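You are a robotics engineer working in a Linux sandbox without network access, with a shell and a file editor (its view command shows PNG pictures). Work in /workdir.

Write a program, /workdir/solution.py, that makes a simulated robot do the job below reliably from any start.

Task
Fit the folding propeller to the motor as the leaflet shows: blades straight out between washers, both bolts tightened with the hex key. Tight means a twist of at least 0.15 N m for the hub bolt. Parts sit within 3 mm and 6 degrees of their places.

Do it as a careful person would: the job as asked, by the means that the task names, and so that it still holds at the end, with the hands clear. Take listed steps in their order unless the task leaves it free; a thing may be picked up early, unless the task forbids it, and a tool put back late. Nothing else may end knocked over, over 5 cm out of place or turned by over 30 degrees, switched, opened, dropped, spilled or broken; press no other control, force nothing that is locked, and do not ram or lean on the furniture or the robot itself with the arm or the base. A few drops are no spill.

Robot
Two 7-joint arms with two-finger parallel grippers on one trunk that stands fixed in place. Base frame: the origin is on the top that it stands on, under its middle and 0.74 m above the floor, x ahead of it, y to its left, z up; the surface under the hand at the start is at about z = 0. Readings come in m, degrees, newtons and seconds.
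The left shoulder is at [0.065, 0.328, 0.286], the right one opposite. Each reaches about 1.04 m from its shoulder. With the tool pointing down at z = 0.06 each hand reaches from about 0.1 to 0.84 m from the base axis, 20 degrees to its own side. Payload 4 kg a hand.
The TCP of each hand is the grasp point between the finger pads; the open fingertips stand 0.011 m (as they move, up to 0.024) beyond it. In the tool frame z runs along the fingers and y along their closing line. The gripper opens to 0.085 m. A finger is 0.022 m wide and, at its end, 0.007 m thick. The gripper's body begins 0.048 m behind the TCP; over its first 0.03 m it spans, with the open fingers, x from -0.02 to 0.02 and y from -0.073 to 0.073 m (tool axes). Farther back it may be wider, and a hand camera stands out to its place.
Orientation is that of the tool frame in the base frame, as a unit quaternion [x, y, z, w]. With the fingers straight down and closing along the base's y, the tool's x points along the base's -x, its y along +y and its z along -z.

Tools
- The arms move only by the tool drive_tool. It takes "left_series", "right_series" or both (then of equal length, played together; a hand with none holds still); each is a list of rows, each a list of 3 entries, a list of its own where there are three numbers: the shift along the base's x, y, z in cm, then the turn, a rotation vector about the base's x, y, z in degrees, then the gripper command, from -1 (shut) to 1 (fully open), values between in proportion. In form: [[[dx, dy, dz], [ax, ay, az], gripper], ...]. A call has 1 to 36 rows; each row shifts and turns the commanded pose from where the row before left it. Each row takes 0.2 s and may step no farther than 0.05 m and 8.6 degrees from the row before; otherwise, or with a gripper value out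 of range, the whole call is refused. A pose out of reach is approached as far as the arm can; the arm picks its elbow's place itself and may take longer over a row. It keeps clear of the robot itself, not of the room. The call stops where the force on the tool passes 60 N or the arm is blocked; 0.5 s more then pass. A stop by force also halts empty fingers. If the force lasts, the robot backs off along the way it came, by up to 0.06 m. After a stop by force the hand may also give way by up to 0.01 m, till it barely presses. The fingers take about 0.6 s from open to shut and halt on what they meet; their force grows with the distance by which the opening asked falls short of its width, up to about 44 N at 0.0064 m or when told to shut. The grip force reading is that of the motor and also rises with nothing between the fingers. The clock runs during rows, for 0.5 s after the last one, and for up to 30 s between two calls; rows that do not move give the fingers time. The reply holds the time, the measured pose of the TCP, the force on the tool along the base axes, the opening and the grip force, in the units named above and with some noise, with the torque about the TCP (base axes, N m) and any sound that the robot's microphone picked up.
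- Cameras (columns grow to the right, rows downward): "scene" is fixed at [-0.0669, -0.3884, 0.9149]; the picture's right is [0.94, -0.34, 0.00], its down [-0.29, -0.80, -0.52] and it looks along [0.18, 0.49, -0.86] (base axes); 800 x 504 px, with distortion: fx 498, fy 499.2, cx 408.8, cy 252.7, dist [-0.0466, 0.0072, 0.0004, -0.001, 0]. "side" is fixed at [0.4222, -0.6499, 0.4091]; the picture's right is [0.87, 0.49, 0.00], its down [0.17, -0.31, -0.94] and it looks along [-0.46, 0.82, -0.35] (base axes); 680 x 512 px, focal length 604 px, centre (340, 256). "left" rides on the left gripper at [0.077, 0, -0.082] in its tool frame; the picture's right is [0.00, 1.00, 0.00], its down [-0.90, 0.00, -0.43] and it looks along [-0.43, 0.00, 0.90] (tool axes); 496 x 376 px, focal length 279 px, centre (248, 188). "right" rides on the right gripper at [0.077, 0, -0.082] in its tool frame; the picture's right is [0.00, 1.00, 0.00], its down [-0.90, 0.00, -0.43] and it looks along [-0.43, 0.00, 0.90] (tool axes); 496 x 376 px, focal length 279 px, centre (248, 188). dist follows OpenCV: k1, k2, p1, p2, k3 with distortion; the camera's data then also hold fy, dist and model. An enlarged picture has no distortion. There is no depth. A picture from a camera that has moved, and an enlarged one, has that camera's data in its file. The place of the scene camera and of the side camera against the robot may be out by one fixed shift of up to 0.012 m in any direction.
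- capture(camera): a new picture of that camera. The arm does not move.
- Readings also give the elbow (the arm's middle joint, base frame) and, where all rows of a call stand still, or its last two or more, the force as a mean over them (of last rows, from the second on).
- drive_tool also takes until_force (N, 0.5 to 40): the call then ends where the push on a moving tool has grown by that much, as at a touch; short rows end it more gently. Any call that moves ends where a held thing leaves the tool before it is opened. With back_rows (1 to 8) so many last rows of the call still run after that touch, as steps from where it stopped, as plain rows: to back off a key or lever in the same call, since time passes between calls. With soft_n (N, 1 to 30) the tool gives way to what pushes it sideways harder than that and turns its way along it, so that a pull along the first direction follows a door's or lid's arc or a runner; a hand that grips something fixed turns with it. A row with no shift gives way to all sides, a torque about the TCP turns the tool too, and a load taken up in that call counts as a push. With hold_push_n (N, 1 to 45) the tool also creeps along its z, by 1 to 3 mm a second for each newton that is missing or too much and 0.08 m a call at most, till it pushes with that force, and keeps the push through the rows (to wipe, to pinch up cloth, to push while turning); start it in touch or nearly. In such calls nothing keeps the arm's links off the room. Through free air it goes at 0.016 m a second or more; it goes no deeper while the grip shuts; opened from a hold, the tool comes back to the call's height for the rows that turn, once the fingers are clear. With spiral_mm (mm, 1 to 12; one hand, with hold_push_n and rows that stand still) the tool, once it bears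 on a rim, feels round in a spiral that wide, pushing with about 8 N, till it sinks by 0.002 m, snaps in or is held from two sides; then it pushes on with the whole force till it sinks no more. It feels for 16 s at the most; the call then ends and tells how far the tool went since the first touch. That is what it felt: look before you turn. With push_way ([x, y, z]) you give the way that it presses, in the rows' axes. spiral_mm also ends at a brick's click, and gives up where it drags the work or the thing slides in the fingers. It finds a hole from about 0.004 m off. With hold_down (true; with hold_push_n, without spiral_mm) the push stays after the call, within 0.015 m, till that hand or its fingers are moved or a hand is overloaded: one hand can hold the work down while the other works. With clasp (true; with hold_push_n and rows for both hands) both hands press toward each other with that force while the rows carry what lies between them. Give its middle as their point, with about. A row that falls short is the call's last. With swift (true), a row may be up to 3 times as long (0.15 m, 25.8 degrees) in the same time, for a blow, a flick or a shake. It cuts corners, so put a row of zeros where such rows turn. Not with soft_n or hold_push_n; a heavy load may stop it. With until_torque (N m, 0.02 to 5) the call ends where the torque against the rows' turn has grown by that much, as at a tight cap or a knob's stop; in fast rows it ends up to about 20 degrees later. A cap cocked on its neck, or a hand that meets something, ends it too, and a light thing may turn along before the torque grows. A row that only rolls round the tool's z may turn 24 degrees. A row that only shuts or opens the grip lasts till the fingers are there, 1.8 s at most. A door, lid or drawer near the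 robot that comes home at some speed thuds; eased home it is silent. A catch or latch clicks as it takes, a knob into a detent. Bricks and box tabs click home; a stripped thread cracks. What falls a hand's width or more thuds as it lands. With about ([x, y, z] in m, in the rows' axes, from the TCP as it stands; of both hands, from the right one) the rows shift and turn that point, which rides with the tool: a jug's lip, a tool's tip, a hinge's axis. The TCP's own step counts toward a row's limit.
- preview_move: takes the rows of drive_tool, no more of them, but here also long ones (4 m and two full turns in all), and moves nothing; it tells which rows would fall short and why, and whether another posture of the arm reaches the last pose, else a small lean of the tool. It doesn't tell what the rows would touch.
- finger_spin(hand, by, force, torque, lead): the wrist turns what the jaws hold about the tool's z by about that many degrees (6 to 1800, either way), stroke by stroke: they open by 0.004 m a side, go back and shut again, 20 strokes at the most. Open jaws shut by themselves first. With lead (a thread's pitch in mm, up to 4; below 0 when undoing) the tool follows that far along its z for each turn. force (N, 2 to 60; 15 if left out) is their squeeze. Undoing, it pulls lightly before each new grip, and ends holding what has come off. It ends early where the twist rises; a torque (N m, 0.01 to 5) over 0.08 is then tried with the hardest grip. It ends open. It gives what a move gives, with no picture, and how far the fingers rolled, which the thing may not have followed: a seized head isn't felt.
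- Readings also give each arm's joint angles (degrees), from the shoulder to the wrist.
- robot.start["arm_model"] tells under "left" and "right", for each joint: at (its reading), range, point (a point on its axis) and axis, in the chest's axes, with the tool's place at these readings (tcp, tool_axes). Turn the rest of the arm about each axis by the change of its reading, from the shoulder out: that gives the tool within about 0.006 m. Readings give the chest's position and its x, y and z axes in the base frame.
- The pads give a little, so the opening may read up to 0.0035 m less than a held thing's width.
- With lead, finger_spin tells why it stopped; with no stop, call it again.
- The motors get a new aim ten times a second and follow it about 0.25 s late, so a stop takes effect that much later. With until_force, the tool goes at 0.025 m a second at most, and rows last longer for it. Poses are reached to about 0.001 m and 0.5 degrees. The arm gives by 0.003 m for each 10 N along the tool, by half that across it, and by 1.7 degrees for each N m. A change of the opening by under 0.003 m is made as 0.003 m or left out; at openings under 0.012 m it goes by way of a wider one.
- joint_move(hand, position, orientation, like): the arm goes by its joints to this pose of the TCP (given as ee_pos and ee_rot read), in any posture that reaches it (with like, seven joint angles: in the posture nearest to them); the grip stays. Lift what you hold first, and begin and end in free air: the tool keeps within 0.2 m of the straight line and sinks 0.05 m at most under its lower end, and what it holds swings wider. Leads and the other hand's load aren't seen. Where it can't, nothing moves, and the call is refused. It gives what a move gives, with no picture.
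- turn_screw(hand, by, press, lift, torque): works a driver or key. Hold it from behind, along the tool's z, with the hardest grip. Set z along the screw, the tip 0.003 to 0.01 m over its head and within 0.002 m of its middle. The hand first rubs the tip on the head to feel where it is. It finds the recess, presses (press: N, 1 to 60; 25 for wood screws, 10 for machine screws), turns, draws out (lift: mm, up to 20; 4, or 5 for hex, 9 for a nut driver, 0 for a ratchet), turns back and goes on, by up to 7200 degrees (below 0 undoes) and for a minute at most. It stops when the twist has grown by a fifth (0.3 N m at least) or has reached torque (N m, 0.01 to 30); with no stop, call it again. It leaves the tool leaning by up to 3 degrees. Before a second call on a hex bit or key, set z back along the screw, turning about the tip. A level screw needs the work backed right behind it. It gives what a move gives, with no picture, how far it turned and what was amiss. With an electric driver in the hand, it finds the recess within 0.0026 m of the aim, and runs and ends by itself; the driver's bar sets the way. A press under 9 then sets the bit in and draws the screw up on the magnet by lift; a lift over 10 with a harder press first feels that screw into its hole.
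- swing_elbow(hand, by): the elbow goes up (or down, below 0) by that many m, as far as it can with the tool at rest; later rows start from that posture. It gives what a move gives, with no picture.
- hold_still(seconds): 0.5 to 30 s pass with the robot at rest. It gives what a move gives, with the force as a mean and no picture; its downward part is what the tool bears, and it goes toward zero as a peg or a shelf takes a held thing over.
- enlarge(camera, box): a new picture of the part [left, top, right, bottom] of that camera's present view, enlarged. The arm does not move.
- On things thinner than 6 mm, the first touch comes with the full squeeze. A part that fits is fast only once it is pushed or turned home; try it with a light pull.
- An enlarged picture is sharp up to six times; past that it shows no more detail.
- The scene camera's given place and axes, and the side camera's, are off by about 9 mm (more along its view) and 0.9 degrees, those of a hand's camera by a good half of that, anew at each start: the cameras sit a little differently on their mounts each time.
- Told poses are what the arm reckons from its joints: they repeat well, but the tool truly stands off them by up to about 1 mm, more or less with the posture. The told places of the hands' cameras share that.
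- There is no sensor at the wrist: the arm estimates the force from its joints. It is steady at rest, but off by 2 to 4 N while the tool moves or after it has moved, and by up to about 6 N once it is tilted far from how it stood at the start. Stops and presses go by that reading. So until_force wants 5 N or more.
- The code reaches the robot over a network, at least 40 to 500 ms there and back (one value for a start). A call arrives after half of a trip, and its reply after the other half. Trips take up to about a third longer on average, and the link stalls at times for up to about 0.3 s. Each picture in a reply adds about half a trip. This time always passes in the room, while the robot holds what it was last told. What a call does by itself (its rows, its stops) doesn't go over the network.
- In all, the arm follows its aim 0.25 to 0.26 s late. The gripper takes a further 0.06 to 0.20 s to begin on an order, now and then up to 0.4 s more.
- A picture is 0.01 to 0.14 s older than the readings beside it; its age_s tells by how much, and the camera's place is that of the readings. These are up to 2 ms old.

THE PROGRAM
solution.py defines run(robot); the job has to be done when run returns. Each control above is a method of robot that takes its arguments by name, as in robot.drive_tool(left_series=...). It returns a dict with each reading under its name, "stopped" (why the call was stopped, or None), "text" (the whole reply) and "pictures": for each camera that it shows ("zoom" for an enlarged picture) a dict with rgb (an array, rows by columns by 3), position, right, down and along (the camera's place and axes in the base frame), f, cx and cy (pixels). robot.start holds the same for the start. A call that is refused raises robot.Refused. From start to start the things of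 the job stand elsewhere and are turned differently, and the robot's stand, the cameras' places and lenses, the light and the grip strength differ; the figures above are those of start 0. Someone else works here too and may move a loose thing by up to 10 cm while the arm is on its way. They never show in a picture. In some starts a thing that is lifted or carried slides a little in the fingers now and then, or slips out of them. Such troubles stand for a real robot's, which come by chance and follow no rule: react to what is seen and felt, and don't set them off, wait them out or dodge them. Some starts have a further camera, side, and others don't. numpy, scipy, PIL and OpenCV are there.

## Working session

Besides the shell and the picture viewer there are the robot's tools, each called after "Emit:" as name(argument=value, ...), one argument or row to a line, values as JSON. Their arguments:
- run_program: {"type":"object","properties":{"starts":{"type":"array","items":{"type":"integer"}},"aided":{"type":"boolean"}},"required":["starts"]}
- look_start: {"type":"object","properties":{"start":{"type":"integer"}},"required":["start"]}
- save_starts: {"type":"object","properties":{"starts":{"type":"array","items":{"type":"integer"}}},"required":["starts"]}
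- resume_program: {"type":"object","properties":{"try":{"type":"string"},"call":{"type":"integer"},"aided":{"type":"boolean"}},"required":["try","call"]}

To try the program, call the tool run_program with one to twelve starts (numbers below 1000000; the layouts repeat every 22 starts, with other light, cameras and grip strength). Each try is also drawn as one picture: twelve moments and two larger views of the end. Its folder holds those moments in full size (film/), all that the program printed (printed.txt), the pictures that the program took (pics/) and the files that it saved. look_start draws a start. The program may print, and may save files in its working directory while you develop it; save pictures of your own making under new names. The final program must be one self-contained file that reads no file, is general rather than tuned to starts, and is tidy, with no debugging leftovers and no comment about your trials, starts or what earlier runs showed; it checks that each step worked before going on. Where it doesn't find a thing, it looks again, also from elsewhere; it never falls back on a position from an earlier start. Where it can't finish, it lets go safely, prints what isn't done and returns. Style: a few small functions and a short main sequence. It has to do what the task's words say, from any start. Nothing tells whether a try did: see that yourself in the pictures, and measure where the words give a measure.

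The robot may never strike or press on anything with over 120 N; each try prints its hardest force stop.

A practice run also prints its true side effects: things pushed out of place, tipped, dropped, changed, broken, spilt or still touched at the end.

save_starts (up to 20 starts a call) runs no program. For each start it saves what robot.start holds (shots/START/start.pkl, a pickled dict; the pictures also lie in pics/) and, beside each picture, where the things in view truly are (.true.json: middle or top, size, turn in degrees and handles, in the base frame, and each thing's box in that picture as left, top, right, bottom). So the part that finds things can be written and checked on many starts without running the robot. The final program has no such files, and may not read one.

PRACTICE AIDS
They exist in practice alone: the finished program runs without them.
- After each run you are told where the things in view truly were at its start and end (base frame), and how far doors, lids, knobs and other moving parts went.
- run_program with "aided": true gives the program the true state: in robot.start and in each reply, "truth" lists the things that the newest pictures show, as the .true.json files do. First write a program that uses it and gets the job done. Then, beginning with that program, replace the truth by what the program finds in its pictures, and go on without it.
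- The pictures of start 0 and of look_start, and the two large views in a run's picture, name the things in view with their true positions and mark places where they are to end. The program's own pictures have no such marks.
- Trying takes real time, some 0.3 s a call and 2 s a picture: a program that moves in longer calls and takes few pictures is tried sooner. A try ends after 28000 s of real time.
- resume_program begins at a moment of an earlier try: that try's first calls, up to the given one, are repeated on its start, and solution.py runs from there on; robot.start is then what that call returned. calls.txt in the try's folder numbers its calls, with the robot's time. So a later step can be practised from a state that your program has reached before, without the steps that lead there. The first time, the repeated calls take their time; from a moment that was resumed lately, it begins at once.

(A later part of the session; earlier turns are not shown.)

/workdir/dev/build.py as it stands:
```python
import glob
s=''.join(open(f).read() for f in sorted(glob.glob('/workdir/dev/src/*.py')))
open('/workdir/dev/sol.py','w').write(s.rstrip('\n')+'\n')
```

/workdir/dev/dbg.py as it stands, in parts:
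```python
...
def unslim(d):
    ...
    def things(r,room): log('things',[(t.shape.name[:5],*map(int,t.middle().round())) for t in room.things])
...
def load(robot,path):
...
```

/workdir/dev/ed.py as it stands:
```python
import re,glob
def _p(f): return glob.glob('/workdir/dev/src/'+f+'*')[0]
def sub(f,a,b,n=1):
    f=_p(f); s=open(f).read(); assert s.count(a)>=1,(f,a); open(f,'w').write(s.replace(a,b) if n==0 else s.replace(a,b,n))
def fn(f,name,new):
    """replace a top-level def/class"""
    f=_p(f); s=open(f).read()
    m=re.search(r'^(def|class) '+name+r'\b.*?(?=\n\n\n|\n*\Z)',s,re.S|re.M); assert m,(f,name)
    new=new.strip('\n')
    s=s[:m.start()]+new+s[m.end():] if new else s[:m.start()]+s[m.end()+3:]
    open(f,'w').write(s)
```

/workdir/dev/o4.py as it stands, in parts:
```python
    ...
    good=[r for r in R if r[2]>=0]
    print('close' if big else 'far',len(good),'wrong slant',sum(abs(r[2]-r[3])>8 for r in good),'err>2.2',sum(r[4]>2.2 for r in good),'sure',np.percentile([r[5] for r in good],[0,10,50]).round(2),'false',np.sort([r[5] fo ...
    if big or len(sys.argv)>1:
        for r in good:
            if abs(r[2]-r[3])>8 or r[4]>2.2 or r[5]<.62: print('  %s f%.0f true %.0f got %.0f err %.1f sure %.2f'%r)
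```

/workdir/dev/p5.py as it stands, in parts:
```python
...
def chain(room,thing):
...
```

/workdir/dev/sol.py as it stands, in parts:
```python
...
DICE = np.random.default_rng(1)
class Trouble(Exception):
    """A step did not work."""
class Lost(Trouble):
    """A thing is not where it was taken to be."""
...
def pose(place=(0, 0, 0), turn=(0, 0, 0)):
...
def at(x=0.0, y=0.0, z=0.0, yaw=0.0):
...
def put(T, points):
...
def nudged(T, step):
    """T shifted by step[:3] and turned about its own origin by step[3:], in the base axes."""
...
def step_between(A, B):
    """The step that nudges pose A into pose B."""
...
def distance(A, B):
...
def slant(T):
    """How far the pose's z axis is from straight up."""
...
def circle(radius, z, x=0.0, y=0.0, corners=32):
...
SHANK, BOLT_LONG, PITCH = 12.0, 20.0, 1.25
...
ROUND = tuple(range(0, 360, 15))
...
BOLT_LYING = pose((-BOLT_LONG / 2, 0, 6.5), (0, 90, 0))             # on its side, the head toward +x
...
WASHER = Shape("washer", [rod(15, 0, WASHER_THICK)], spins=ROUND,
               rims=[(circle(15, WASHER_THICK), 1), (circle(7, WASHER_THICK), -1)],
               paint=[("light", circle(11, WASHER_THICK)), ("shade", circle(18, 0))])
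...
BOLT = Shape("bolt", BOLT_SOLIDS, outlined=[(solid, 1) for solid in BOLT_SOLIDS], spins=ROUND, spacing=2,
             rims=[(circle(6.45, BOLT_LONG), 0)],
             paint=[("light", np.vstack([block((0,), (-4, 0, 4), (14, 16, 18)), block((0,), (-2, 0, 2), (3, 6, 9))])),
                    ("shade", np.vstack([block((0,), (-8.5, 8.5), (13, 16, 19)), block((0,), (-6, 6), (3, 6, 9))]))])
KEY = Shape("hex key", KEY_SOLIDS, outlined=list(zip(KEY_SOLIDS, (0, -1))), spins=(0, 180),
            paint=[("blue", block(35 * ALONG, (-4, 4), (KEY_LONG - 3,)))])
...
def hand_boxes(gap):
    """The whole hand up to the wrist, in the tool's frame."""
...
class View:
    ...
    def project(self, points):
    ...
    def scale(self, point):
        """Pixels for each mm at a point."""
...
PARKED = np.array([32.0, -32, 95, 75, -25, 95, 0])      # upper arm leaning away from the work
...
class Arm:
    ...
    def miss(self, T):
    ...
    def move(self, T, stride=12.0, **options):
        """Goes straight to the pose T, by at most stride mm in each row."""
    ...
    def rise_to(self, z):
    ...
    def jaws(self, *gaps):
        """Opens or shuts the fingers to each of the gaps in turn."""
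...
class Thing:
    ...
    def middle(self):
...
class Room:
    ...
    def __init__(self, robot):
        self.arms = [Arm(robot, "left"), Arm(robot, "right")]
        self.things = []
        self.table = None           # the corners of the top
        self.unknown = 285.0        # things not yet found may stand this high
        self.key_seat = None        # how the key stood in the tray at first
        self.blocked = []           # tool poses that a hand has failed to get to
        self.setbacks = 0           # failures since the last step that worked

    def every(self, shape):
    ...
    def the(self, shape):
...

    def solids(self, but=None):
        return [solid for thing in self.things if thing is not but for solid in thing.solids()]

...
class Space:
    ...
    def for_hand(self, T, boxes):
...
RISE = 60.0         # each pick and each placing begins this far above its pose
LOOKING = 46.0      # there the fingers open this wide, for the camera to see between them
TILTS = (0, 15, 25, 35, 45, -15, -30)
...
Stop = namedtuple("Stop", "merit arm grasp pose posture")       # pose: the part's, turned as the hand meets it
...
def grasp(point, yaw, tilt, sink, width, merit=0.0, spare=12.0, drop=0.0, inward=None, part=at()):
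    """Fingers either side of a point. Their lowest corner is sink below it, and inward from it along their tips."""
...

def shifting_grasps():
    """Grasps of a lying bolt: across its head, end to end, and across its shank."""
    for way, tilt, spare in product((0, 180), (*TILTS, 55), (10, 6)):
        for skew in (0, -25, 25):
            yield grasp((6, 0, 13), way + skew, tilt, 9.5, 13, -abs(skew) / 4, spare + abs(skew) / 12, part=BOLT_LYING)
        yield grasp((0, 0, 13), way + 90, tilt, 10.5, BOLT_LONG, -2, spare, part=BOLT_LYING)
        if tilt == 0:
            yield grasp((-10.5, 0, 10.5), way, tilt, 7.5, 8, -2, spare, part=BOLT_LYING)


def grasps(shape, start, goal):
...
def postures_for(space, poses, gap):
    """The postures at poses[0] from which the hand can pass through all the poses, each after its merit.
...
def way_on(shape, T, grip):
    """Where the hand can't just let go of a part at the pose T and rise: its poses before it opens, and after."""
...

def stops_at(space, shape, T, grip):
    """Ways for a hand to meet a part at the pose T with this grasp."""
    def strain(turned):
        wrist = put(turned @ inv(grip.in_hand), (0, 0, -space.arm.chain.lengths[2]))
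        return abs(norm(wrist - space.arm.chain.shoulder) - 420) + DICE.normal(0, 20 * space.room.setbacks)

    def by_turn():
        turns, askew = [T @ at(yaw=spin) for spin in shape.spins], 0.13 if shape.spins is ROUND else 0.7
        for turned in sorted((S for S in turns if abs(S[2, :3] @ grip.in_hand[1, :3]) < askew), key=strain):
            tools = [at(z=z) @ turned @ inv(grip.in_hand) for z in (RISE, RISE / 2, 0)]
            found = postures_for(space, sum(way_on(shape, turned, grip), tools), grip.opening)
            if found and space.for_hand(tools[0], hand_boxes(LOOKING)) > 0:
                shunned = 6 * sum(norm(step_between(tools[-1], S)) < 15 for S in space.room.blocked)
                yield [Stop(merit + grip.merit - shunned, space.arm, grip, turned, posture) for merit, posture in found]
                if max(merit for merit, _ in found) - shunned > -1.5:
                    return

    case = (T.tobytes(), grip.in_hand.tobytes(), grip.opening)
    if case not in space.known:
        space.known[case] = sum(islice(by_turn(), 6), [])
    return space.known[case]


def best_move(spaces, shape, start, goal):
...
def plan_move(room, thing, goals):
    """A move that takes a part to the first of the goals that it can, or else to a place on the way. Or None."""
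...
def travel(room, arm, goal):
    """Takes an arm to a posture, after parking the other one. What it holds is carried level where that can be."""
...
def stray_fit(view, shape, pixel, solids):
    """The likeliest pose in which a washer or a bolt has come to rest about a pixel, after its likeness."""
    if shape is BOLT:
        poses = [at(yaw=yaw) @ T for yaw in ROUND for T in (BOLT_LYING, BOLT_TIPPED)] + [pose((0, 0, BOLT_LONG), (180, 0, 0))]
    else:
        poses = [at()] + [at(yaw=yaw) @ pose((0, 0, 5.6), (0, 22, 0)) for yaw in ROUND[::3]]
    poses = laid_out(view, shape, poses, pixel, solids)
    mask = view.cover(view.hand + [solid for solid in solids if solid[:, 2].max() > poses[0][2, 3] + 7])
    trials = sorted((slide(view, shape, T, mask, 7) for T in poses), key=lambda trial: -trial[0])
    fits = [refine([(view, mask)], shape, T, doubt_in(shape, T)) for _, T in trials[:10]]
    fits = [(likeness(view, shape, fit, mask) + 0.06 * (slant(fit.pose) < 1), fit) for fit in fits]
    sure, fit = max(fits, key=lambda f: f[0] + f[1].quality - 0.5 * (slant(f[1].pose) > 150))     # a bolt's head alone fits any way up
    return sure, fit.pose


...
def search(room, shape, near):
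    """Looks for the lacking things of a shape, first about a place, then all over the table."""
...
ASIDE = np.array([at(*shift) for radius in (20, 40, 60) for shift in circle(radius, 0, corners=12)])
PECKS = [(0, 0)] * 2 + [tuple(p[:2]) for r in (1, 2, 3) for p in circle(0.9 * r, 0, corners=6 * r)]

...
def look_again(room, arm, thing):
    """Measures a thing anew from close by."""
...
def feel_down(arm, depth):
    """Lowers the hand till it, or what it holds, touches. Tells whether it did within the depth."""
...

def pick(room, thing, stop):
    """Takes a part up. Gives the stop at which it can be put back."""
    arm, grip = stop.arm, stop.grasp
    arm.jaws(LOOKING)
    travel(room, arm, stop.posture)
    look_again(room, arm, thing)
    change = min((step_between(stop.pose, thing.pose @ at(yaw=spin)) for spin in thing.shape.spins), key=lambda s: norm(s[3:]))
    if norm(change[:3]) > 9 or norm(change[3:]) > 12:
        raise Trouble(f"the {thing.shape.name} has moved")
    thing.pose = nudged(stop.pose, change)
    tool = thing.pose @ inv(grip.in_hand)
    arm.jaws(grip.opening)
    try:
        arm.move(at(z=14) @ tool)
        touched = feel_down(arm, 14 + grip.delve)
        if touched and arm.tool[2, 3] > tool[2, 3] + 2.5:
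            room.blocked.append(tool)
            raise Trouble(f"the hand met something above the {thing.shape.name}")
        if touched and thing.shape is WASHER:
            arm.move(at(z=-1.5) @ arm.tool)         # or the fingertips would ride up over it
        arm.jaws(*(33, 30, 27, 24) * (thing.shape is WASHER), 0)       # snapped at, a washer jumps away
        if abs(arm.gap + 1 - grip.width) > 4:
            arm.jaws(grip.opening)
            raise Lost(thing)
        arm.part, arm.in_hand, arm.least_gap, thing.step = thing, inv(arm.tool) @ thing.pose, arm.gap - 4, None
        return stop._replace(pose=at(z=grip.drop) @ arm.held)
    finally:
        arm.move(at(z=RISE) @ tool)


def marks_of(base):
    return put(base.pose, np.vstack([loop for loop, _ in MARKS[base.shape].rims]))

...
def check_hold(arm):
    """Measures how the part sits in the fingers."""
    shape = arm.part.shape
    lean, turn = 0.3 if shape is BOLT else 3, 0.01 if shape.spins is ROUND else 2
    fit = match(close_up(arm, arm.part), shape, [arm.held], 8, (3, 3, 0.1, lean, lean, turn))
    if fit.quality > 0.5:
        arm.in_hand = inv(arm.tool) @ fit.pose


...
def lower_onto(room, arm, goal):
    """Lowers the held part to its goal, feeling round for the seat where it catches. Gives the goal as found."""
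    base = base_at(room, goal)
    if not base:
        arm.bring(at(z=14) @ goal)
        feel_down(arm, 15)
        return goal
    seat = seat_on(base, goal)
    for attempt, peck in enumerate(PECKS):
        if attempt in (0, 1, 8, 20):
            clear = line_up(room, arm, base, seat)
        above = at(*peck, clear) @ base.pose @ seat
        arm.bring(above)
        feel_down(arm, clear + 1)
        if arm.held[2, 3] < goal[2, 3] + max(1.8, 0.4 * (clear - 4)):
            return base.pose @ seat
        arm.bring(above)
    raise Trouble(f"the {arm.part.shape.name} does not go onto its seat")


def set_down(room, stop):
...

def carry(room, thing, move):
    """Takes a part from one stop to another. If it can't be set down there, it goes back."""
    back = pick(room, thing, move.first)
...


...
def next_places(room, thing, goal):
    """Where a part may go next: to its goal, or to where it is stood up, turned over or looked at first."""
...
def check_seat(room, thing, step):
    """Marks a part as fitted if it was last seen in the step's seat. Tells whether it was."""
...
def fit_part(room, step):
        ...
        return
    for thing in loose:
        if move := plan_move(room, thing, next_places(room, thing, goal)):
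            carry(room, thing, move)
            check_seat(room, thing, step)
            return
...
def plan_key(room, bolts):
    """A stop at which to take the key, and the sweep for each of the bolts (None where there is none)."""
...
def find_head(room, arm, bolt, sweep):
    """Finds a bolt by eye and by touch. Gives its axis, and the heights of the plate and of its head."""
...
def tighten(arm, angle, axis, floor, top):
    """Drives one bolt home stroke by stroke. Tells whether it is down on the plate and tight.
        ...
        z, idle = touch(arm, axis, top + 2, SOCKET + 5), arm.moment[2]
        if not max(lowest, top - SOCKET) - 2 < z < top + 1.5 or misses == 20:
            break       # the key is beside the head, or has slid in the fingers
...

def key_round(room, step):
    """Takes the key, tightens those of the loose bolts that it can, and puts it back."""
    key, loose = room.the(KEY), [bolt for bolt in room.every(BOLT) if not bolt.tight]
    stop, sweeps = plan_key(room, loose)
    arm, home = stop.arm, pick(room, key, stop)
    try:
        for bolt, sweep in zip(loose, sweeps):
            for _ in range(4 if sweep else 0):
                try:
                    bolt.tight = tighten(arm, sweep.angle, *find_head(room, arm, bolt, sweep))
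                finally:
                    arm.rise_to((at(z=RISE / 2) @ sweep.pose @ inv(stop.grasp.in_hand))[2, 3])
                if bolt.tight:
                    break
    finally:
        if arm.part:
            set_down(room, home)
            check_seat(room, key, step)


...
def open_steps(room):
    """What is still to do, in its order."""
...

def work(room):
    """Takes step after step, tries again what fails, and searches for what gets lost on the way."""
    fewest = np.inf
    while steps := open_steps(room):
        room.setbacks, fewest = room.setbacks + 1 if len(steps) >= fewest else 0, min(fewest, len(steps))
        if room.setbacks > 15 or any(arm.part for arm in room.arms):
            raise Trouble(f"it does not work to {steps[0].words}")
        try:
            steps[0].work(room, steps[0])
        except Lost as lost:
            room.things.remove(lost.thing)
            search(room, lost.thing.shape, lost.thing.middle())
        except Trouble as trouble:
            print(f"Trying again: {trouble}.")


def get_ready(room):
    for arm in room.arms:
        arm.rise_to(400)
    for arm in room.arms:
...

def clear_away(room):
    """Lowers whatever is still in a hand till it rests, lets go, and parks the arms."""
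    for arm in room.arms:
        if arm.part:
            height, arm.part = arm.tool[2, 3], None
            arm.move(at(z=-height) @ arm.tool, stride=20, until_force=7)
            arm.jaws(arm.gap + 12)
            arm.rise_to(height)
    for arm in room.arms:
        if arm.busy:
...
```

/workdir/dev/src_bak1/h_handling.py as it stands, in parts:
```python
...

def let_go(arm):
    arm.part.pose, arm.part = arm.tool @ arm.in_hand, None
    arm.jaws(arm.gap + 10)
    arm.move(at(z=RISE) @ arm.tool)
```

```bash
cd /workdir/dev; cat > e_tmp.py <<'EOF'
from ed import *
# failed picks are remembered
sub('e_', "        self.blocked = []           # tool poses that a hand has failed to get to\n",
          "        self.misses = []            # the stops at which a hand has failed to take a part\n")
sub('f_', "shunned = 6 * sum(norm(step_between(tools[-1], S)) < 15 for S in space.room.blocked)",
          "shunned = 4 * sum(norm(step_between(tools[0], miss.pose @ inv(miss.grasp.in_hand)) - (0, 0, -RISE, 0, 0, 0)) < 20 for miss in space.room.misses)")
fn('f_','stops_at','''def stops_at(space, shape, T, grip):
    """Ways for a hand to meet a part at the pose T with this grasp. Those near one that has failed rank low."""
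    def strain(turned):
        wrist = put(turned @ inv(grip.in_hand), (0, 0, -space.arm.chain.lengths[2]))
        return abs(norm(wrist - space.arm.chain.shoulder) - 420) + DICE.normal(0, 20 * space.room.setbacks)

    def by_turn():
        turns, askew = [T @ at(yaw=spin) for spin in shape.spins], 0.13 if shape.spins is ROUND else 0.7
        failed = [miss.pose @ inv(miss.grasp.in_hand) for miss in space.room.misses]
        for turned in sorted((S for S in turns if abs(S[2, :3] @ grip.in_hand[1, :3]) < askew), key=strain):
            tools = [at(z=z) @ turned @ inv(grip.in_hand) for z in (RISE, RISE / 2, 0)]
            found = postures_for(space, sum(way_on(shape, turned, grip), tools), grip.opening)
            if found and space.for_hand(tools[0], hand_boxes(LOOKING)) > 0:
                doubt = 4 * sum(norm(step_between(tools[-1], S)) < 20 for S in failed)
                yield [Stop(merit + grip.merit - doubt, space.arm, grip, turned, posture) for merit, posture in found]
                if max(merit for merit, _ in found) - doubt > -1.5:
                    return

    case = (T.tobytes(), grip.in_hand.tobytes(), grip.opening)
    if case not in space.known:
        space.known[case] = sum(islice(by_turn(), 6), [])
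    return space.known[case]
''')
sub('e_', '''    def solids(self, but=None):
        return [solid for thing''', '''    def misses_at(self, thing):
        return sum(distance(miss.pose, thing.pose) < 15 for miss in self.misses)

    def solids(self, but=None):
        return [solid for thing''')
fn('h_','pick','''def pick(room, thing, stop):
    """Takes a part up. Gives the stop at which it can be put back."""
    arm, grip, tries = stop.arm, stop.grasp, room.misses_at(thing)
    arm.jaws(LOOKING)
    travel(room, arm, stop.posture)
    room.misses.append(stop)
    with suppress(*[Lost] * (tries > 0)):       # found here a second time, it is only hidden from this side
        look_again(room, arm, thing)
    change = min((step_between(stop.pose, thing.pose @ at(yaw=spin)) for spin in thing.shape.spins), key=lambda s: norm(s[3:]))
    if norm(change[:3]) > 9 or norm(change[3:]) > 12:
        raise Trouble(f"the {thing.shape.name} has moved")
    thing.pose = nudged(stop.pose, change)
    tool = thing.pose @ inv(grip.in_hand)
    arm.jaws(grip.opening)
    try:
        arm.move(at(z=14) @ tool)
        touched = feel_down(arm, 14 + grip.delve)
        if touched and arm.tool[2, 3] > tool[2, 3] + 2.5:
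            raise Trouble(f"the hand met something above the {thing.shape.name}")
        if touched and thing.shape is WASHER:
            arm.move(at(z=-1.5) @ arm.tool)         # or the fingertips would ride up over it
        arm.jaws(*(33, 30, 27, 24) * (thing.shape is WASHER), 0)       # snapped at, a washer jumps away
        if abs(arm.gap + 1 - grip.width) > 4:
            arm.jaws(grip.opening)
            raise Lost(thing)
        arm.part, arm.in_hand, arm.least_gap, thing.step = thing, inv(arm.tool) @ thing.pose, arm.gap - 4, None
        back = stop._replace(pose=at(z=grip.drop) @ arm.held)
    finally:
        arm.move(at(z=RISE) @ tool)
    room.misses.pop()
    return back
''')
sub('h_', "(3, 3, 0.1, lean, lean, turn))", "(3, 3, slip, lean, lean, turn))")
sub('h_', "    lean, turn = 0.3 if shape is BOLT else 3, 0.01 if shape.spins is ROUND else 2\n",
          "    lean, (slip, turn) = 0.3 if shape is BOLT else 3, (0.1, 0.01) if shape.spins is ROUND else (1, 2)\n")
sub('h_', "PECKS = [(0, 0)] * 2 + [tuple(p[:2]) for r in (1, 2, 3) for p in circle(0.9 * r, 0, corners=6 * r)]",
          "PECKS = [(0, 0)] * 2 + [tuple(p[:2]) for r, count in ((0.9, 6), (1.9, 8), (2.9, 9)) for p in circle(r, 0, corners=count)]")
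sub('h_', "if attempt in (0, 1, 8, 20):", "if attempt in (0, 1, 8, 16):")
sub('i_', "or misses == 20:", "or misses == 16:")
sub('h_', '''    for thing in loose:
        if move := plan_move(room, thing, next_places(room, thing, goal)):
''', '''    for thing in loose:
        stubborn = room.misses_at(thing) > 3 and DICE.random() < 0.5
        if not stubborn and (move := plan_move(room, thing, next_places(room, thing, goal))):
''')
sub('h_', '''def carry(room''', '''def let_go(arm):
    """Lowers what a hand holds till it rests, wherever that is, and opens. Gives the thing."""
    part, arm.part, height = arm.part, None, arm.tool[2, 3]
    arm.move(at(z=-height) @ arm.tool, stride=20, until_force=7)
    arm.jaws(arm.gap + 12)
    arm.rise_to(height)
    return part


def carry(room''')
fn('j_','work','''def work(room):
    """Takes step after step, tries again what fails, and searches for what gets lost on the way."""
    fewest = np.inf
    while steps := open_steps(room):
        room.setbacks, fewest = room.setbacks + 1 if len(steps) >= fewest else 0, min(fewest, len(steps))
        if room.setbacks > 24:
            raise Trouble(f"it does not work to {steps[0].words}")
        try:
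            steps[0].work(room, steps[0])
            lost = []
        except Lost as trouble:
            lost = [trouble.thing]
        except Trouble as trouble:
            print(f"Trying again: {trouble}.")
            lost = []
        for thing in lost + [let_go(arm) for arm in room.arms if arm.part]:
            room.things.remove(thing)
            search(room, thing.shape, thing.middle())
''')
fn('j_','clear_away','''def clear_away(room):
    """Puts down whatever is still in a hand, and parks the arms."""
    for arm in room.arms:
        if arm.part:
            let_go(arm)
    for arm in room.arms:
        if arm.busy:
            travel(room, arm, PARKED)
''')
fn('i_','key_round','''def key_round(room, step):
    """Takes the key and tightens those of the loose bolts that it can. It goes back then, or once it has slid in the fingers."""
    key, loose = room.the(KEY), [bolt for bolt in room.every(BOLT) if not bolt.tight]
    stop, sweeps = plan_key(room, loose)
    arm, home = stop.arm, pick(room, key, stop)
    try:
        for bolt, sweep in zip(loose, sweeps):
            for _ in range(3 if sweep else 0):
                if bolt.tight or abs((inv(stop.grasp.in_hand) @ arm.in_hand)[2, 3]) > 3:
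                    break
                try:
                    bolt.tight = tighten(arm, sweep.angle, *find_head(room, arm, bolt, sweep))
                finally:
                    arm.rise_to((at(z=RISE / 2) @ sweep.pose @ inv(stop.grasp.in_hand))[2, 3])
    finally:
        if arm.part:
            set_down(room, home)
            check_seat(room, key, step)
''')
fn('f_','shifting_grasps','''def shifting_grasps():
    """Grasps of a lying bolt: across its head, end to end, and across its shank."""
    for way, tilt, spare in product((0, 180), (*TILTS, 55), (10, 6)):
        inward = np.clip(90 / (abs(tilt) + 1), 3, 11)
        for skew in (0, -25, 25):
            yield grasp((6, 0, 13), way + skew, tilt, 11, 13, -abs(skew) / 4, spare + abs(skew) / 12, 0, inward, BOLT_LYING)
        yield grasp((0, 0, 13), way + 90, tilt, 11.5, BOLT_LONG, -2, spare, 0, inward, BOLT_LYING)
        if tilt == 0:
            yield grasp((-10.5, 0, 10.5), way, tilt, 8.5, 8, -2, spare, part=BOLT_LYING)
''')
sub('g_', "        poses = [at()] + [at(yaw=yaw) @ pose((0, 0, 5.6), (0, 22, 0)) for yaw in ROUND[::3]]\n",
          "        poses = [at()] + [at(yaw=yaw) @ pose((0, 0, z), (0, lean, 0)) for yaw in ROUND[::2] for z, lean in ((5.6, 22), (13, 60))]\n")
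EOF
python3 e_tmp.py; python3 build.py; cat > o12.py <<'EOF'
import pickle,glob,re,sys,sol,dbg,time
from sol import *
rows=[]; t0=time.time()
fs=sorted(glob.glob('../runs/05[6-9]*/dbg/*_washer.pkl')+glob.glob('../runs/06*/dbg/*_washer.pkl'))
k=0
for f in fs:
    d=pickle.load(open(f,'rb'))
    if 'pixel' not in d: continue
    if '059_start12' in f:
        k+=1
        if k%5: continue
    v=dbg.unslim(d['view'])
    ts=[t for t in d['truth'] if 'washer' in t['name'] and 'carton' not in t['name'] and norm(v.project(1000*np.array(t['centre']))-d['pixel'])/v.scale(1000*np.array(t['centre']))<18]
    sure,T=stray_fit(v,WASHER,d['pixel'],d['solids'])
    if ts:
        t=ts[0]; e=norm(put(T,(0,0,1.25))-1000*np.array(t['centre']))
        rows.append((f[8:-11],v.focal,min(t['tilt'],180-t['tilt']),slant(T),e,sure))
    else: rows.append((f[8:-11],v.focal,-1,slant(T),0,sure))
print(len(rows),time.time()-t0)
for big in (0,1):
    R=[r for r in rows if (r[1]>900)==big]
    good=[r for r in R if r[2]>=0]
    print('close' if big else 'far',len(good),'wrong slant',sum(abs(r[2]-r[3])>8 for r in good),'err>2.2',sum(r[4]>2.2 for r in good),'sure',np.percentile([r[5] for r in good],[0,10,50]).round(2),'false',np.sort([r[5] for r in R if r[2]<0])[::-1][:8].round(2))
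    if big or len(sys.argv)>1:
        for r in good:
            if abs(r[2]-r[3])>8 or r[4]>2.2 or r[5]<.62 or r[2]>10: print('  %s f%.0f true %.0f got %.0f err %.1f sure %.2f'%r)
EOF
python3 o12.py
```

```text
68 19.581498861312866
far 28 wrong slant 12 err>2.2 12 sure [0.58 0.77 1.04] false [0.58 0.54 0.54 0.44]
close 33 wrong slant 5 err>2.2 9 sure [0.57 0.62 0.93] false [0.35 0.18 0.02]
  056_start2/dbg/009 f1355 true 22 got 25 err 1.7 sure 0.88
  056_start2/dbg/036 f1292 true 22 got 21 err 1.4 sure 1.06
  056_start2/dbg/037 f1292 true 22 got 25 err 1.1 sure 0.96
  056_start7/dbg/020 f1355 true 39 got 40 err 3.3 sure 0.93
  056_start7/dbg/045 f1164 true 39 got 38 err 1.0 sure 0.89
  059_start10/dbg/028 f1378 true 0 got 11 err 3.0 sure 1.05
  059_start12/dbg/1052 f1455 true 69 got 21 err 6.6 sure 0.59
  059_start12/dbg/1163 f1440 true 69 got 66 err 4.9 sure 0.73
  059_start12/dbg/160 f1245 true 69 got 65 err 4.5 sure 0.71
  059_start12/dbg/227 f1435 true 69 got 22 err 6.8 sure 0.58
  059_start12/dbg/339 f1410 true 69 got 65 err 1.7 sure 0.74
  059_start12/dbg/455 f1435 true 69 got 64 err 1.4 sure 0.77
  059_start12/dbg/513 f1645 true 69 got 25 err 5.5 sure 0.69
  059_start12/dbg/569 f1416 true 69 got 22 err 6.4 sure 0.57
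  059_start12/dbg/683 f1435 true 69 got 65 err 1.3 sure 0.82
  059_start12/dbg/705 f1455 true 69 got 65 err 1.8 sure 0.75
  059_start12/dbg/797 f1416 true 69 got 65 err 1.9 sure 0.79
  059_start12/dbg/819 f1455 true 69 got 64 err 1.2 sure 0.66
  059_start12/dbg/864 f1212 true 69 got 64 err 5.5 sure 0.77
  059_start12/dbg/928 f1410 true 69 got 63 err 1.2 sure 0.62
```

Emit:
run_program(
  starts=[13,14,15,16,17,18],
  aided=true,
)

```text
start 13: the program crashed; ended at 165 s after 64 calls; force stops 0; side effects: none; picture: runs/060_start13/film.png
truly, at the start (base frame, m): propeller blade middle [0.19, -0.524, 0.007], turned 154.0 degrees; nylon washer middle [0.245, 0.075, 0.016], turned 90.0 degrees; nylon washer middle [0.198, 0.075, 0.016], turned 90.0 degrees; propeller blade middle [0.212, -0.679, 0.007], turned -160.0 degrees; nylon washer middle [0.245, 0.125, 0.016], turned 90.0 degrees; nylon washer middle [0.198, 0.125, 0.016], turned 90.0 degrees; clamp plate middle [0.265, -0.094, 0.004], turned -36.0 degrees; hub bolt middle [0.134, 0.076, 0.012], turned 143.0 degrees; hub bolt middle [0.138, 0.115, 0.012], turned 156.0 degrees
truly, at the end (base frame, m): propeller blade middle [0.19, -0.524, 0.007], turned 154.0 degrees; nylon washer middle [0.245, 0.075, 0.016], turned 90.0 degrees; nylon washer middle [0.217, 0.065, 0.011], turned 112.0 degrees; propeller blade middle [0.212, -0.679, 0.007], turned -160.0 degrees; nylon washer middle [0.245, 0.125, 0.016], turned 90.0 degrees; nylon washer middle [0.198, 0.125, 0.016], turned 90.0 degrees; clamp plate middle [0.265, -0.094, 0.004], turned -36.0 degrees; hub bolt middle [0.134, 0.076, 0.012], turned 143.0 degrees; hub bolt middle [0.138, 0.115, 0.012], turned 156.0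 degrees; t-handle hex key middle [0.095, 0.1, 0.066], turned 90.0 degrees
Traceback (most recent call last):
  File "solution.py", line 4, in run
    r=dbg.Counting(robot); sol.run(r); print('calls',r.n,'time',r.t,'cpu %.0f'%time.process_time())
                           ~~~~~~~^^^
  File "/workdir/dev/sol.py", line 1903, in run
    work(room)
    ~~~~^^^^^^
  File "/workdir/dev/sol.py", line 1866, in work
    steps[0].work(room, steps[0])
    ~~~~~~~~~~~~~^^^^^^^^^^^^^^^^
  File "/workdir/dev/dbg.py", line 47, in g
    try: r=f(*a,**k)
           ~^^^^^^^^
  File "/workdir/dev/sol.py", line 1685, in fit_part
    carry(room, thing, move)
    ~~~~~^^^^^^^^^^^^^^^^^^^
  File "/workdir/dev/sol.py", line 1621, in carry
    back = pick(room, thing, move.first)
  File "/workdir/dev/dbg.py", line 47, in g
    try: r=f(*a,**k)
           ~^^^^^^^^
  File "/workdir/dev/sol.py", line 1461, in pick
    with suppress(*[Lost] * (tries > 0)):       # found here a second time, it is only hidden from this side
                   ~~~~~~~^~~~~~~~~~~~~
TypeError: can't multiply sequence by non-int of type 'numpy.bool'

start 14: the program ran to its end; ended at 1112 s after 506 calls; force stops 0; side effects: none; picture: runs/060_start14/film.png
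truly, at the start (base frame, m): propeller blade middle [0.212, 0.494, 0.007], turned -172.0 degrees; nylon washer middle [0.055, -0.075, 0.016], turned -90.0 degrees; nylon washer middle [0.102, -0.075, 0.016], turned -90.0 degrees; propeller blade middle [0.123, 0.591, 0.007], turned -6.0 degrees; nylon washer middle [0.055, -0.125, 0.016], turned -90.0 degrees; nylon washer middle [0.102, -0.125, 0.016], turned -90.0 degrees; clamp plate middle [0.043, 0.181, 0.004], turned -101.0 degrees; hub bolt middle [0.145, -0.075, 0.015], turned -90.0 degrees; hub bolt middle [0.145, -0.125, 0.015], turned -90.0 degrees; leaflet middle [0.388, 0.144, 0.133], turned -89.0 degrees; t-handle hex key middle [0.205, -0.1, 0.066], turned -90.0 degrees; washer carton middle [0.545, 0.755, 0.035], turned -86.0 degrees
truly, at the end (base frame, m): propeller blade middle [0.155, 0.387, 0.061], turned 90.0 degrees; nylon washer middle [0.155, 0.277, 0.053], turned -58.0 degrees; nylon washer middle [0.154, 0.223, 0.053], turned -106.0 degrees; propeller blade middle [0.153, 0.113, 0.061], turned -91.0 degrees; nylon washer middle [0.155, 0.277, 0.065], turned 119.0 degrees; nylon washer middle [0.155, 0.223, 0.065], turned 101.0 degrees; clamp plate middle [0.155, 0.25, 0.07], turned -90.0 degrees; hub bolt middle [0.155, 0.223, 0.072], turned -3.0 degrees; hub bolt middle [0.155, 0.277, 0.072], turned 32.0 degrees
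calls 506 time 1111.9 cpu 48

start 15: the program crashed; ended at 267 s after 118 calls; force stops 0; side effects: none; picture: runs/060_start15/film.png
truly, at the start (base frame, m): propeller blade middle [0.114, 0.56, 0.007], turned -4.0 degrees; nylon washer middle [0.055, -0.075, 0.016], turned -90.0 degrees; nylon washer middle [0.102, -0.075, 0.016], turned -86.0 degrees; propeller blade middle [0.126, 0.738, 0.007], turned 112.0 degrees; nylon washer middle [0.055, -0.125, 0.016], turned -90.0 degrees; nylon washer middle [0.102, -0.125, 0.016], turned -90.0 degrees; clamp plate middle [0.077, -0.203, 0.004], turned -171.0 degrees; hub bolt middle [0.145, -0.075, 0.015], turned -90.0 degrees; hub bolt middle [0.145, -0.125, 0.015], turned -90.0 degrees; t-handle hex key middle [0.205, -0.1, 0.066], turned -90.0 degrees; leaflet middle [0.381, 0.258, 0.133], turned -111.0 degrees; washer carton middle [0.545, 0.755, 0.035], turned -86.0 degrees; tape measure middle [0.52, -0.27, 0.033], turned -107.0 degrees
truly, at the end (base frame, m): propeller blade middle [0.132, 0.501, 0.007], turned -2.0 degrees; nylon washer middle [0.155, 0.223, 0.053], turned -105.0 degrees; nylon washer middle [0.155, 0.277, 0.053], turned 155.0 degrees; propeller blade middle [0.126, 0.738, 0.007], turned 112.0 degrees; nylon washer middle [0.055, -0.125, 0.016], turned -90.0 degrees; nylon washer middle [0.102, -0.125, 0.016], turned -90.0 degrees; clamp plate middle [0.077, -0.203, 0.004], turned -171.0 degrees; hub bolt middle [0.145, -0.075, 0.015], turned -90.0 degrees; hub bolt middle [0.145, -0.125, 0.015], turned -90.0 degrees; leaflet middle [0.381, 0.258, 0.133], turned -111.0 degrees
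Traceback (most recent call last):
  File "solution.py", line 4, in run
    r=dbg.Counting(robot); sol.run(r); print('calls',r.n,'time',r.t,'cpu %.0f'%time.process_time())
                           ~~~~~~~^^^
  File "/workdir/dev/sol.py", line 1903, in run
    work(room)
    ~~~~^^^^^^
  File "/workdir/dev/sol.py", line 1866, in work
    steps[0].work(room, steps[0])
    ~~~~~~~~~~~~~^^^^^^^^^^^^^^^^
  File "/workdir/dev/dbg.py", line 47, in g
    try: r=f(*a,**k)
           ~^^^^^^^^
  File "/workdir/dev/sol.py", line 1685, in fit_part
    carry(room, thing, move)
    ~~~~~^^^^^^^^^^^^^^^^^^^
  File "/workdir/dev/sol.py", line 1621, in carry
    back = pick(room, thing, move.first)
  File "/workdir/dev/dbg.py", line 47, in g
    try: r=f(*a,**k)
           ~^^^^^^^^
  File "/workdir/dev/sol.py", line 1461, in pick
    with suppress(*[Lost] * (tries > 0)):       # found here a second time, it is only hidden from this side
                   ~~~~~~~^~~~~~~~~~~~~
TypeError: can't multiply sequence by non-int of type 'numpy.bool'

start 16: the program ran to its end; ended at 1475 s after 621 calls; force stops 0; side effects: none; picture: runs/060_start16/film.png
truly, at the start (base frame, m): propeller blade middle [0.204, 0.012, 0.007], turned -158.0 degrees; nylon washer middle [0.245, 0.575, 0.016], turned 90.0 degrees; nylon washer middle [0.198, 0.575, 0.016], turned 90.0 degrees; propeller blade middle [0.085, -0.175, 0.007], turned -152.0 degrees; nylon washer middle [0.245, 0.625, 0.016], turned 90.0 degrees; nylon washer middle [0.198, 0.625, 0.016], turned 90.0 degrees; clamp plate middle [0.162, 0.514, 0.004], turned 164.0 degrees; hub bolt middle [0.155, 0.575, 0.015], turned 90.0 degrees; hub bolt middle [0.155, 0.625, 0.015], turned 90.0 degrees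; t-handle hex key middle [0.095, 0.6, 0.066], turned 90.0 degrees; tape measure middle [-0.22, 0.77, 0.033], turned 73.0 degrees
truly, at the end (base frame, m): propeller blade middle [0.155, 0.386, 0.065], turned 85.0 degrees; nylon washer middle [0.145, 0.223, 0.053], turned -58.0 degrees; nylon washer middle [0.146, 0.277, 0.053], turned 44.0 degrees; propeller blade middle [0.145, 0.113, 0.061], turned -90.0 degrees; nylon washer middle [0.146, 0.223, 0.065], turned -75.0 degrees; nylon washer middle [0.145, 0.277, 0.066], turned 45.0 degrees; clamp plate middle [0.145, 0.25, 0.071], turned 90.0 degrees; hub bolt middle [0.145, 0.223, 0.072], turned -84.0 degrees; hub bolt middle [0.145, 0.277, 0.073], turned -116.0 degrees
calls 621 time 1474.5 cpu 69

start 17: the program crashed; ended at 261 s after 127 calls; force stops 0; side effects: none; picture: runs/060_start17/film.png
truly, at the start (base frame, m): propeller blade middle [0.076, 0.54, 0.007], turned -19.0 degrees; nylon washer middle [0.055, -0.075, 0.016], turned -90.0 degrees; nylon washer middle [0.102, -0.075, 0.016], turned -90.0 degrees; propeller blade middle [0.119, 0.742, 0.007], turned 127.0 degrees; nylon washer middle [0.055, -0.125, 0.016], turned -90.0 degrees; nylon washer middle [0.102, -0.125, 0.016], turned -90.0 degrees; clamp plate middle [0.208, 0.027, 0.004], turned -138.0 degrees; hub bolt middle [0.145, -0.075, 0.015], turned -90.0 degrees; hub bolt middle [0.145, -0.125, 0.015], turned -90.0 degrees; t-handle hex key middle [0.205, -0.1, 0.066], turned -90.0 degrees; washer carton middle [0.545, 0.755, 0.035], turned -86.0 degrees; leaflet middle [0.374, 0.343, 0.133], turned -74.0 degrees
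truly, at the end (base frame, m): propeller blade middle [0.269, 0.696, 0.007], turned -61.0 degrees; nylon washer middle [0.155, 0.223, 0.053], turned -105.0 degrees; nylon washer middle [0.155, 0.277, 0.053], turned -58.0 degrees; propeller blade middle [0.121, 0.737, 0.007], turned 129.0 degrees; nylon washer middle [0.055, -0.125, 0.016], turned -90.0 degrees; nylon washer middle [0.102, -0.125, 0.016], turned -90.0 degrees; clamp plate middle [0.208, 0.027, 0.004], turned -138.0 degrees; hub bolt middle [0.145, -0.075, 0.015], turned -90.0 degrees; hub bolt middle [0.145, -0.125, 0.015], turned -90.0 degrees; leaflet middle [0.374, 0.343, 0.133], turned -74.0 degrees
Traceback (most recent call last):
  File "solution.py", line 4, in run
    r=dbg.Counting(robot); sol.run(r); print('calls',r.n,'time',r.t,'cpu %.0f'%time.process_time())
                           ~~~~~~~^^^
  File "/workdir/dev/sol.py", line 1903, in run
    work(room)
    ~~~~^^^^^^
  File "/workdir/dev/sol.py", line 1866, in work
    steps[0].work(room, steps[0])
    ~~~~~~~~~~~~~^^^^^^^^^^^^^^^^
  File "/workdir/dev/dbg.py", line 47, in g
    try: r=f(*a,**k)
           ~^^^^^^^^
  File "/workdir/dev/sol.py", line 1685, in fit_part
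    carry(room, thing, move)
    ~~~~~^^^^^^^^^^^^^^^^^^^
  File "/workdir/dev/sol.py", line 1621, in carry
    back = pick(room, thing, move.first)
  File "/workdir/dev/dbg.py", line 47, in g
    try: r=f(*a,**k)
           ~^^^^^^^^
  File "/workdir/dev/sol.py", line 1461, in pick
    with suppress(*[Lost] * (tries > 0)):       # found here a second time, it is only hidden from this side
                   ~~~~~~~^~~~~~~~~~~~~
TypeError: can't multiply sequence by non-int of type 'numpy.bool'

start 18: the program ran to its end; ended at 1295 s after 522 calls; force stops 0; side effects: none; picture: runs/060_start18/film.png
truly, at the start (base frame, m): propeller blade middle [0.204, 0.003, 0.007], turned -146.0 degrees; nylon washer middle [0.245, 0.575, 0.016], turned 90.0 degrees; nylon washer middle [0.198, 0.575, 0.016], turned 90.0 degrees; propeller blade middle [0.073, -0.189, 0.007], turned 167.0 degrees; nylon washer middle [0.245, 0.625, 0.016], turned 90.0 degrees; nylon washer middle [0.198, 0.625, 0.016], turned 90.0 degrees; clamp plate middle [0.263, 0.457, 0.004], turned -57.0 degrees; hub bolt middle [0.155, 0.575, 0.015], turned 90.0 degrees; hub bolt middle [0.155, 0.625, 0.015], turned 90.0 degrees; t-handle hex key middle [0.095, 0.6, 0.066], turned 90.0 degrees
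truly, at the end (base frame, m): propeller blade middle [0.145, 0.386, 0.061], turned 90.0 degrees; nylon washer middle [0.145, 0.223, 0.053], turned -57.0 degrees; nylon washer middle [0.146, 0.277, 0.053], turned 48.0 degrees; propeller blade middle [0.144, 0.114, 0.061], turned -90.0 degrees; nylon washer middle [0.145, 0.223, 0.065], turned -71.0 degrees; nylon washer middle [0.145, 0.277, 0.065], turned 107.0 degrees; clamp plate middle [0.145, 0.25, 0.07], turned -90.0 degrees; hub bolt middle [0.145, 0.223, 0.072], turned -52.0 degrees; hub bolt middle [0.145, 0.277, 0.072], turned 78.0 degrees
calls 522 time 1294.6 cpu 45
```

```bash
cd /workdir; dev/sk.sh 060_start16 060_start14 060_start18 | cut -c1-200; awk '/STEP . fit a blade/,/STEP . fit a washer 6/' runs/060_start16/trace.txt | grep -v "stray\|small" | cut -c1-170 | head -60
```

```text
== /workdir/runs/060_start16
S0:1 S1:2 S2:3 S3:4 S4:5 S5:6 S6:7 
   [199] !! in feel_down : a clamp plate is lost
   [202] !! in set_down : a clamp plate is lost
   [230] found [239. 281. 0.] slant 5 TRUE-seen [ 0.5 -0.5 4. ] yaw 0.1 tilt 180.0
 S7:7 
   [230] drag clamp plate right [239. 281. 0.] [42. 42. 0.] tilt 20
   [239] !! in fit_part : a clamp plate is lost
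   [254] found [279. 320. -1.] slant 1 TRUE-seen [ 0.2 -0.1 4.6] yaw 0.6 tilt 180.0
 S8:7 
   [254] drag clamp plate right [279. 320. -1.] [ 0. 25. 0.] tilt 45
   [266] !! in fit_part : a clamp plate is lost
   [290] found [279. 344. 2.] slant 1 TRUE-seen [ 0.3 -0.4 1.8] yaw 0.6 tilt 180.0
 S9:7 
   [317] !! in set_down : a clamp plate is lost
   [333] found [ 184. -177. 4.] slant 0 TRUE-seen [0.5 0.1 0.1] yaw 0.1 tilt 0.0
 S10:7 S11:8 S12:9 S13:10 tight True tight True
calls 621 time 1474.5 cpu 69
== /workdir/runs/060_start14
S0:1 S1:2 S2:3 S3:3 S4:4 S5:5 S6:6 S7:7 S8:8 S9:9 S10:10 tight True tight True
calls 506 time 1111.9 cpu 48
== /workdir/runs/060_start18
S0:1 S1:2 S2:3 S3:4 S4:5 S5:6 S6:7 S7:8 S8:9 S9:10 tight True tight True
calls 522 time 1294.6 cpu 45
[83] STEP 2 fit a blade 3 t 195 cpu 12
[83]  pick blade r m-1.5 t35 yaw22 at [305.  54.  -0.] w 32 44
[94]    #18 look_again blade q0.71 n225 [ 0.5 -0.7 -0.   0.   0.  -0.2] TRUE-seen [-0.5  0.2  0.8] yaw -0.2 tilt 0.0
[97]    feel False short -0.7 F [ 1. -2.  0.] 
[99]    gap 31.9
[99]  set r m-1.8 t35 yaw-90 at [146. 277.  54.]
[103]    aside 20
[105]    #19 line_up posts q0.88 n60 [-0.6 -0.2 -0.   0.   0.  -0. ] 
[106]    #20 check_hold blade q0.98 n212 [-0.  -0.4 -1.1 -0.4 -0.8  0.1] TRUE-seen [ 0.2 -0.4 -0.3] yaw -0.0 tilt 1.0
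[108]    feel False short 0.1 F [ 2. -2. -2.] z 53.6
[112]    #21 look_again blade q0.85 n169 [ 0.1  0.9  0.   0.  -0.   0.8] TRUE-seen [-0.1 -0.3  0.2] yaw 0.3 tilt 1.0
[112] STEP 3 fit a blade 4 t 261 cpu 17
[112]  pick blade l m-2.6 t35 yaw-151 at [ 180. -122.   -0.] w 32 44
[124]    #22 look_again blade q0.70 n223 [ 1.4 -0.6  0.   0.  -0.  -0.2] TRUE-seen [-0.6  0.1  0.7] yaw -0.5 tilt 0.0
[127]    feel False short 0.1 F [-3.  1.  4.] 
[129]    gap 31.9
[129]  set l m-3.7 t35 yaw-90 at [145. 223.  54.]
[133]    #23 line_up posts q0.89 n53 [ 0.4 -0.2  0.   0.   0.   0. ] 
[134]    #24 check_hold blade q0.86 n167 [ 0.  -0.4  0.2 -1.4  1.   0. ] TRUE-seen [-0.3  0.4 -3. ] yaw -0.1 tilt 0.0
[136]    feel False short 0.7 F [-1.  2.  5.] z 54.2
[140]    #25 look_again blade q0.79 n160 [-0.3 -0.5  0.  -0.   0.  -0. ] TRUE-seen [-0.3 -0.   0.2] yaw 0.1 tilt 1.0
[140] STEP 4 fit a washer 5 t 314 cpu 18
[140]  pick washer l m-2.7 t45 yaw-15 at [197. 625.  15.] w 30 42.0
[144]    #26 look_again washer q0.99 n154 [ 1.   0.3  0.1  0.  -0.  -0. ] TRUE-seen [-0.  -0.5 -0.4] yaw -89.9 tilt 0.0
[147]    feel False short -0.1 F [-1.  1. -0.] 
[149]    gap 28.3
[149]  set l m-5.9 t45 yaw-60 at [146. 277.  68.]
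[152]    aside 20
[154]    #27 line_up posts q0.79 n63 [-0.1  0.1 -0.  -0.   0.   0.4] 
[155]    #28 check_hold washer q0.60 n155 [ 0.6 -0.   0.   3.5  1.8  0. ] TRUE-seen [-0.7  0.3  0.5] yaw -73.9 tilt 1.0
[157]    feel False short -0.2 F [-1.  2.  3.] z 66.3
[161]    #29 look_again washer q0.99 n147 [-0.4  0.4  0.2  0.   0.   0. ] TRUE-seen [-0.1 -0.4  0.1] yaw -72.4 tilt 0.0
[161] STEP 5 fit a washer 6 t 353 cpu 19
```

```bash
cd /workdir; awk '/STEP 6 /,/STEP 11 /' runs/060_start16/trace.txt | grep -v "stray\|small" | cut -c1-170 | head -60; ls runs/060_start16/film; python3 - <<'EOF'
import sys,pickle,glob
sys.path.insert(0,'dev'); import sol,dbg
for f in sorted(glob.glob('runs/060_start16/dbg/*_round.pkl')):
    t=pickle.load(open(f,'rb'))[3]
    print(f[-14:],[(x['name'][:9],x['centre'],x['yaw'],x['tilt']) for x in t if 'blade' in x['name']])
EOF
```

```text
[183] STEP 6 fit a clamp plate 7 t 402 cpu 21
[183]  pick clamp plate l m-5.4 t35 yaw-16 at [162. 514.  -0.] w 34 46
[188]    #34 look_again clamp plate q0.80 n218 [ 0.9 -0.1 -0.2 -0.  -0.  -0.2] TRUE-seen [-0.4 -0.2  0.2] yaw -0.0 tilt 0.0
[190]    feel False short -0.4 F [-0.  0.  2.] 
[192]    gap 34.0
[192]  set l m-6.2 t35 yaw-90 at [146. 250.  67.]
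[194]    aside 40
[196]    #35 line_up posts q0.95 n79 [-0.7 -0.4  0.   0.  -0.  -0.3] 
[197]    #36 check_hold clamp plate q0.56 n195 [ 0.6 -0.1 -0.3 -2.1 -2.2 -0.1] TRUE-seen [-0.5 -0.8 -2.5] yaw 0.6 tilt 10.0
[199] STOPPED drive_tool stopped in row 1 (left hand): the held thing left the tool; the commanded pose is now the measured one
[199] !! in feel_down : a clamp plate is lost
[202]    #37 look_again clamp plate q0.47 n233 [ 1.5  0.8  0.  -0.   0.  -0.1] TRUE-seen [ 92.3  30.  -67. ] yaw 23.7 tilt 180.0
[202] !! in set_down : a clamp plate is lost
[202] search clamp plate [146. 250.  71.]
[210]    #38 fallen clamp plate 2 [240. 281.  -0.] slant 0.0
[230]    #39 round clamp plate 5 face False slant 5 TRUE-seen [ 0.5 -0.5  4. ] yaw 0.1 tilt 180.0
[230] found [239. 281.   0.] slant 5 TRUE-seen [ 0.5 -0.5  4. ] yaw 0.1 tilt 180.0
[230] STEP 7 fit a clamp plate 7 t 524 cpu 24
[230]  drag clamp plate right [239. 281.   0.] [42. 42.  0.] tilt 20
[235]    feel True short 13.1 F [ 2. -0.  0.] 
[239] !! in fit_part : a clamp plate is lost
[239] search clamp plate [282. 324.   0.]
[244]    #40 fallen clamp plate 2 [278. 320.  -5.] slant 11.1
[254]    #41 round clamp plate 5 face False slant 1 TRUE-seen [ 0.2 -0.1  4.6] yaw 0.6 tilt 180.0
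[254] found [279. 320.  -1.] slant 1 TRUE-seen [ 0.2 -0.1  4.6] yaw 0.6 tilt 180.0
[254] STEP 8 fit a clamp plate 7 t 587 cpu 34
[254]  drag clamp plate right [279. 320.  -1.] [ 0. 25.  0.] tilt 45
[262]    feel True short 16.1 F [ 2.  1. -2.] 
[266] !! in fit_part : a clamp plate is lost
[266] search clamp plate [279. 345.  -1.]
[272]    #42 fallen clamp plate 2 [278. 344.  -4.] slant 10.7
[290]    #43 round clamp plate 5 face False slant 1 TRUE-seen [ 0.3 -0.4  1.8] yaw 0.6 tilt 180.0
[290] found [279. 344.   2.] slant 1 TRUE-seen [ 0.3 -0.4  1.8] yaw 0.6 tilt 180.0
[290] STEP 9 fit a clamp plate 7 t 680 cpu 43
[290]  pick clamp plate r m-7.8 t50 yaw-67 at [279. 344.  -2.] w 34 46.0
[301]    #44 look_again clamp plate q0.91 n231 [-0.4  0.3 -1.9  2.5  1.1  0.1] TRUE-seen [ 0.7 -0.6  3.7] yaw 0.5 tilt 180.0
[303]    feel False short 2.5 F [-1.  0.  3.] 
[305]    gap 34.4
[305]  set r m-7.6 t-62 yaw-93 at [ 188. -206.   44.]
[315]    feel False short 1.2 F [-3. -1.  5.] z 44.0
[317] !! in set_down : a clamp plate is lost
[317] search clamp plate [ 188. -203.   42.]
[323]    #45 fallen clamp plate 2 [ 184. -178.   -0.] slant 0.0
[333]    #46 round clamp plate 5 face True slant 0 TRUE-seen [0.5 0.1 0.1] yaw 0.1 tilt 0.0
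[333] found [ 184. -177.    4.] slant 0 TRUE-seen [0.5 0.1 0.1] yaw 0.1 tilt 0.0
[333] STEP 10 fit a clamp plate 7 t 775 cpu 49
[333]  pick clamp plate r m-4.5 t25 yaw93 at [ 184. -177.   -0.] w 34 40
[339]    #47 look_again clamp plate q0.81 n233 [ 0.8 -0.1 -0.2 -0.   0.  -0. ] TRUE-seen [-0.4  0.2  0.3] yaw 0.1 tilt 0.0
[342]    feel False short -0.1 F [-0. -0. -1.] 
[344]    gap 34.0
[344]  set r m-2.7 t25 yaw-90 at [145. 250.  67.]
[348]    aside 40
[350]    #48 line_up posts q0.91 n56 [-0.5  0.3  0.   0.   0.   0. ] 
[351]    #49 check_hold clamp plate q0.89 n193 [ 0.2  0.1 -1.  -0.4 -0.8  0.1] TRUE-seen [0.6 0.1 0.6] yaw -0.1 tilt 0.0
[353]    feel False short 0.3 F [ 0. -0.  0.] z 66.3
[357]    #50 look_again clamp plate q0.90 n232 [ 0.1 -0.1 -0.1  0.  -0.  -0.1] TRUE-seen [-0.1  0.2  0.1] yaw 0.1 tilt 1.0
[357] STEP 11 fit a bolt 8 t 830 cpu 49
00_0s.png
01_51s.png
02_96s.png
03_156s.png
04_229s.png
05_359s.png
06_496s.png
07_722s.png
08_847s.png
09_1045s.png
10_1222s.png
11_1475s.png
/039_round.pkl [('propeller', [0.153, 0.386, 0.065], 86.0, 4), ('propeller', [0.145, 0.113, 0.061], -90.0, 0)]
/041_round.pkl [('propeller', [0.153, 0.386, 0.065], 86.0, 4), ('propeller', [0.145, 0.113, 0.061], -90.0, 0)]
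/043_round.pkl [('propeller', [0.153, 0.386, 0.065], 86.0, 4), ('propeller', [0.145, 0.113, 0.061], -90.0, 0)]
/046_round.pkl [('propeller', [0.153, 0.386, 0.065], 86.0, 4), ('propeller', [0.145, 0.113, 0.061], -90.0, 0)]
```

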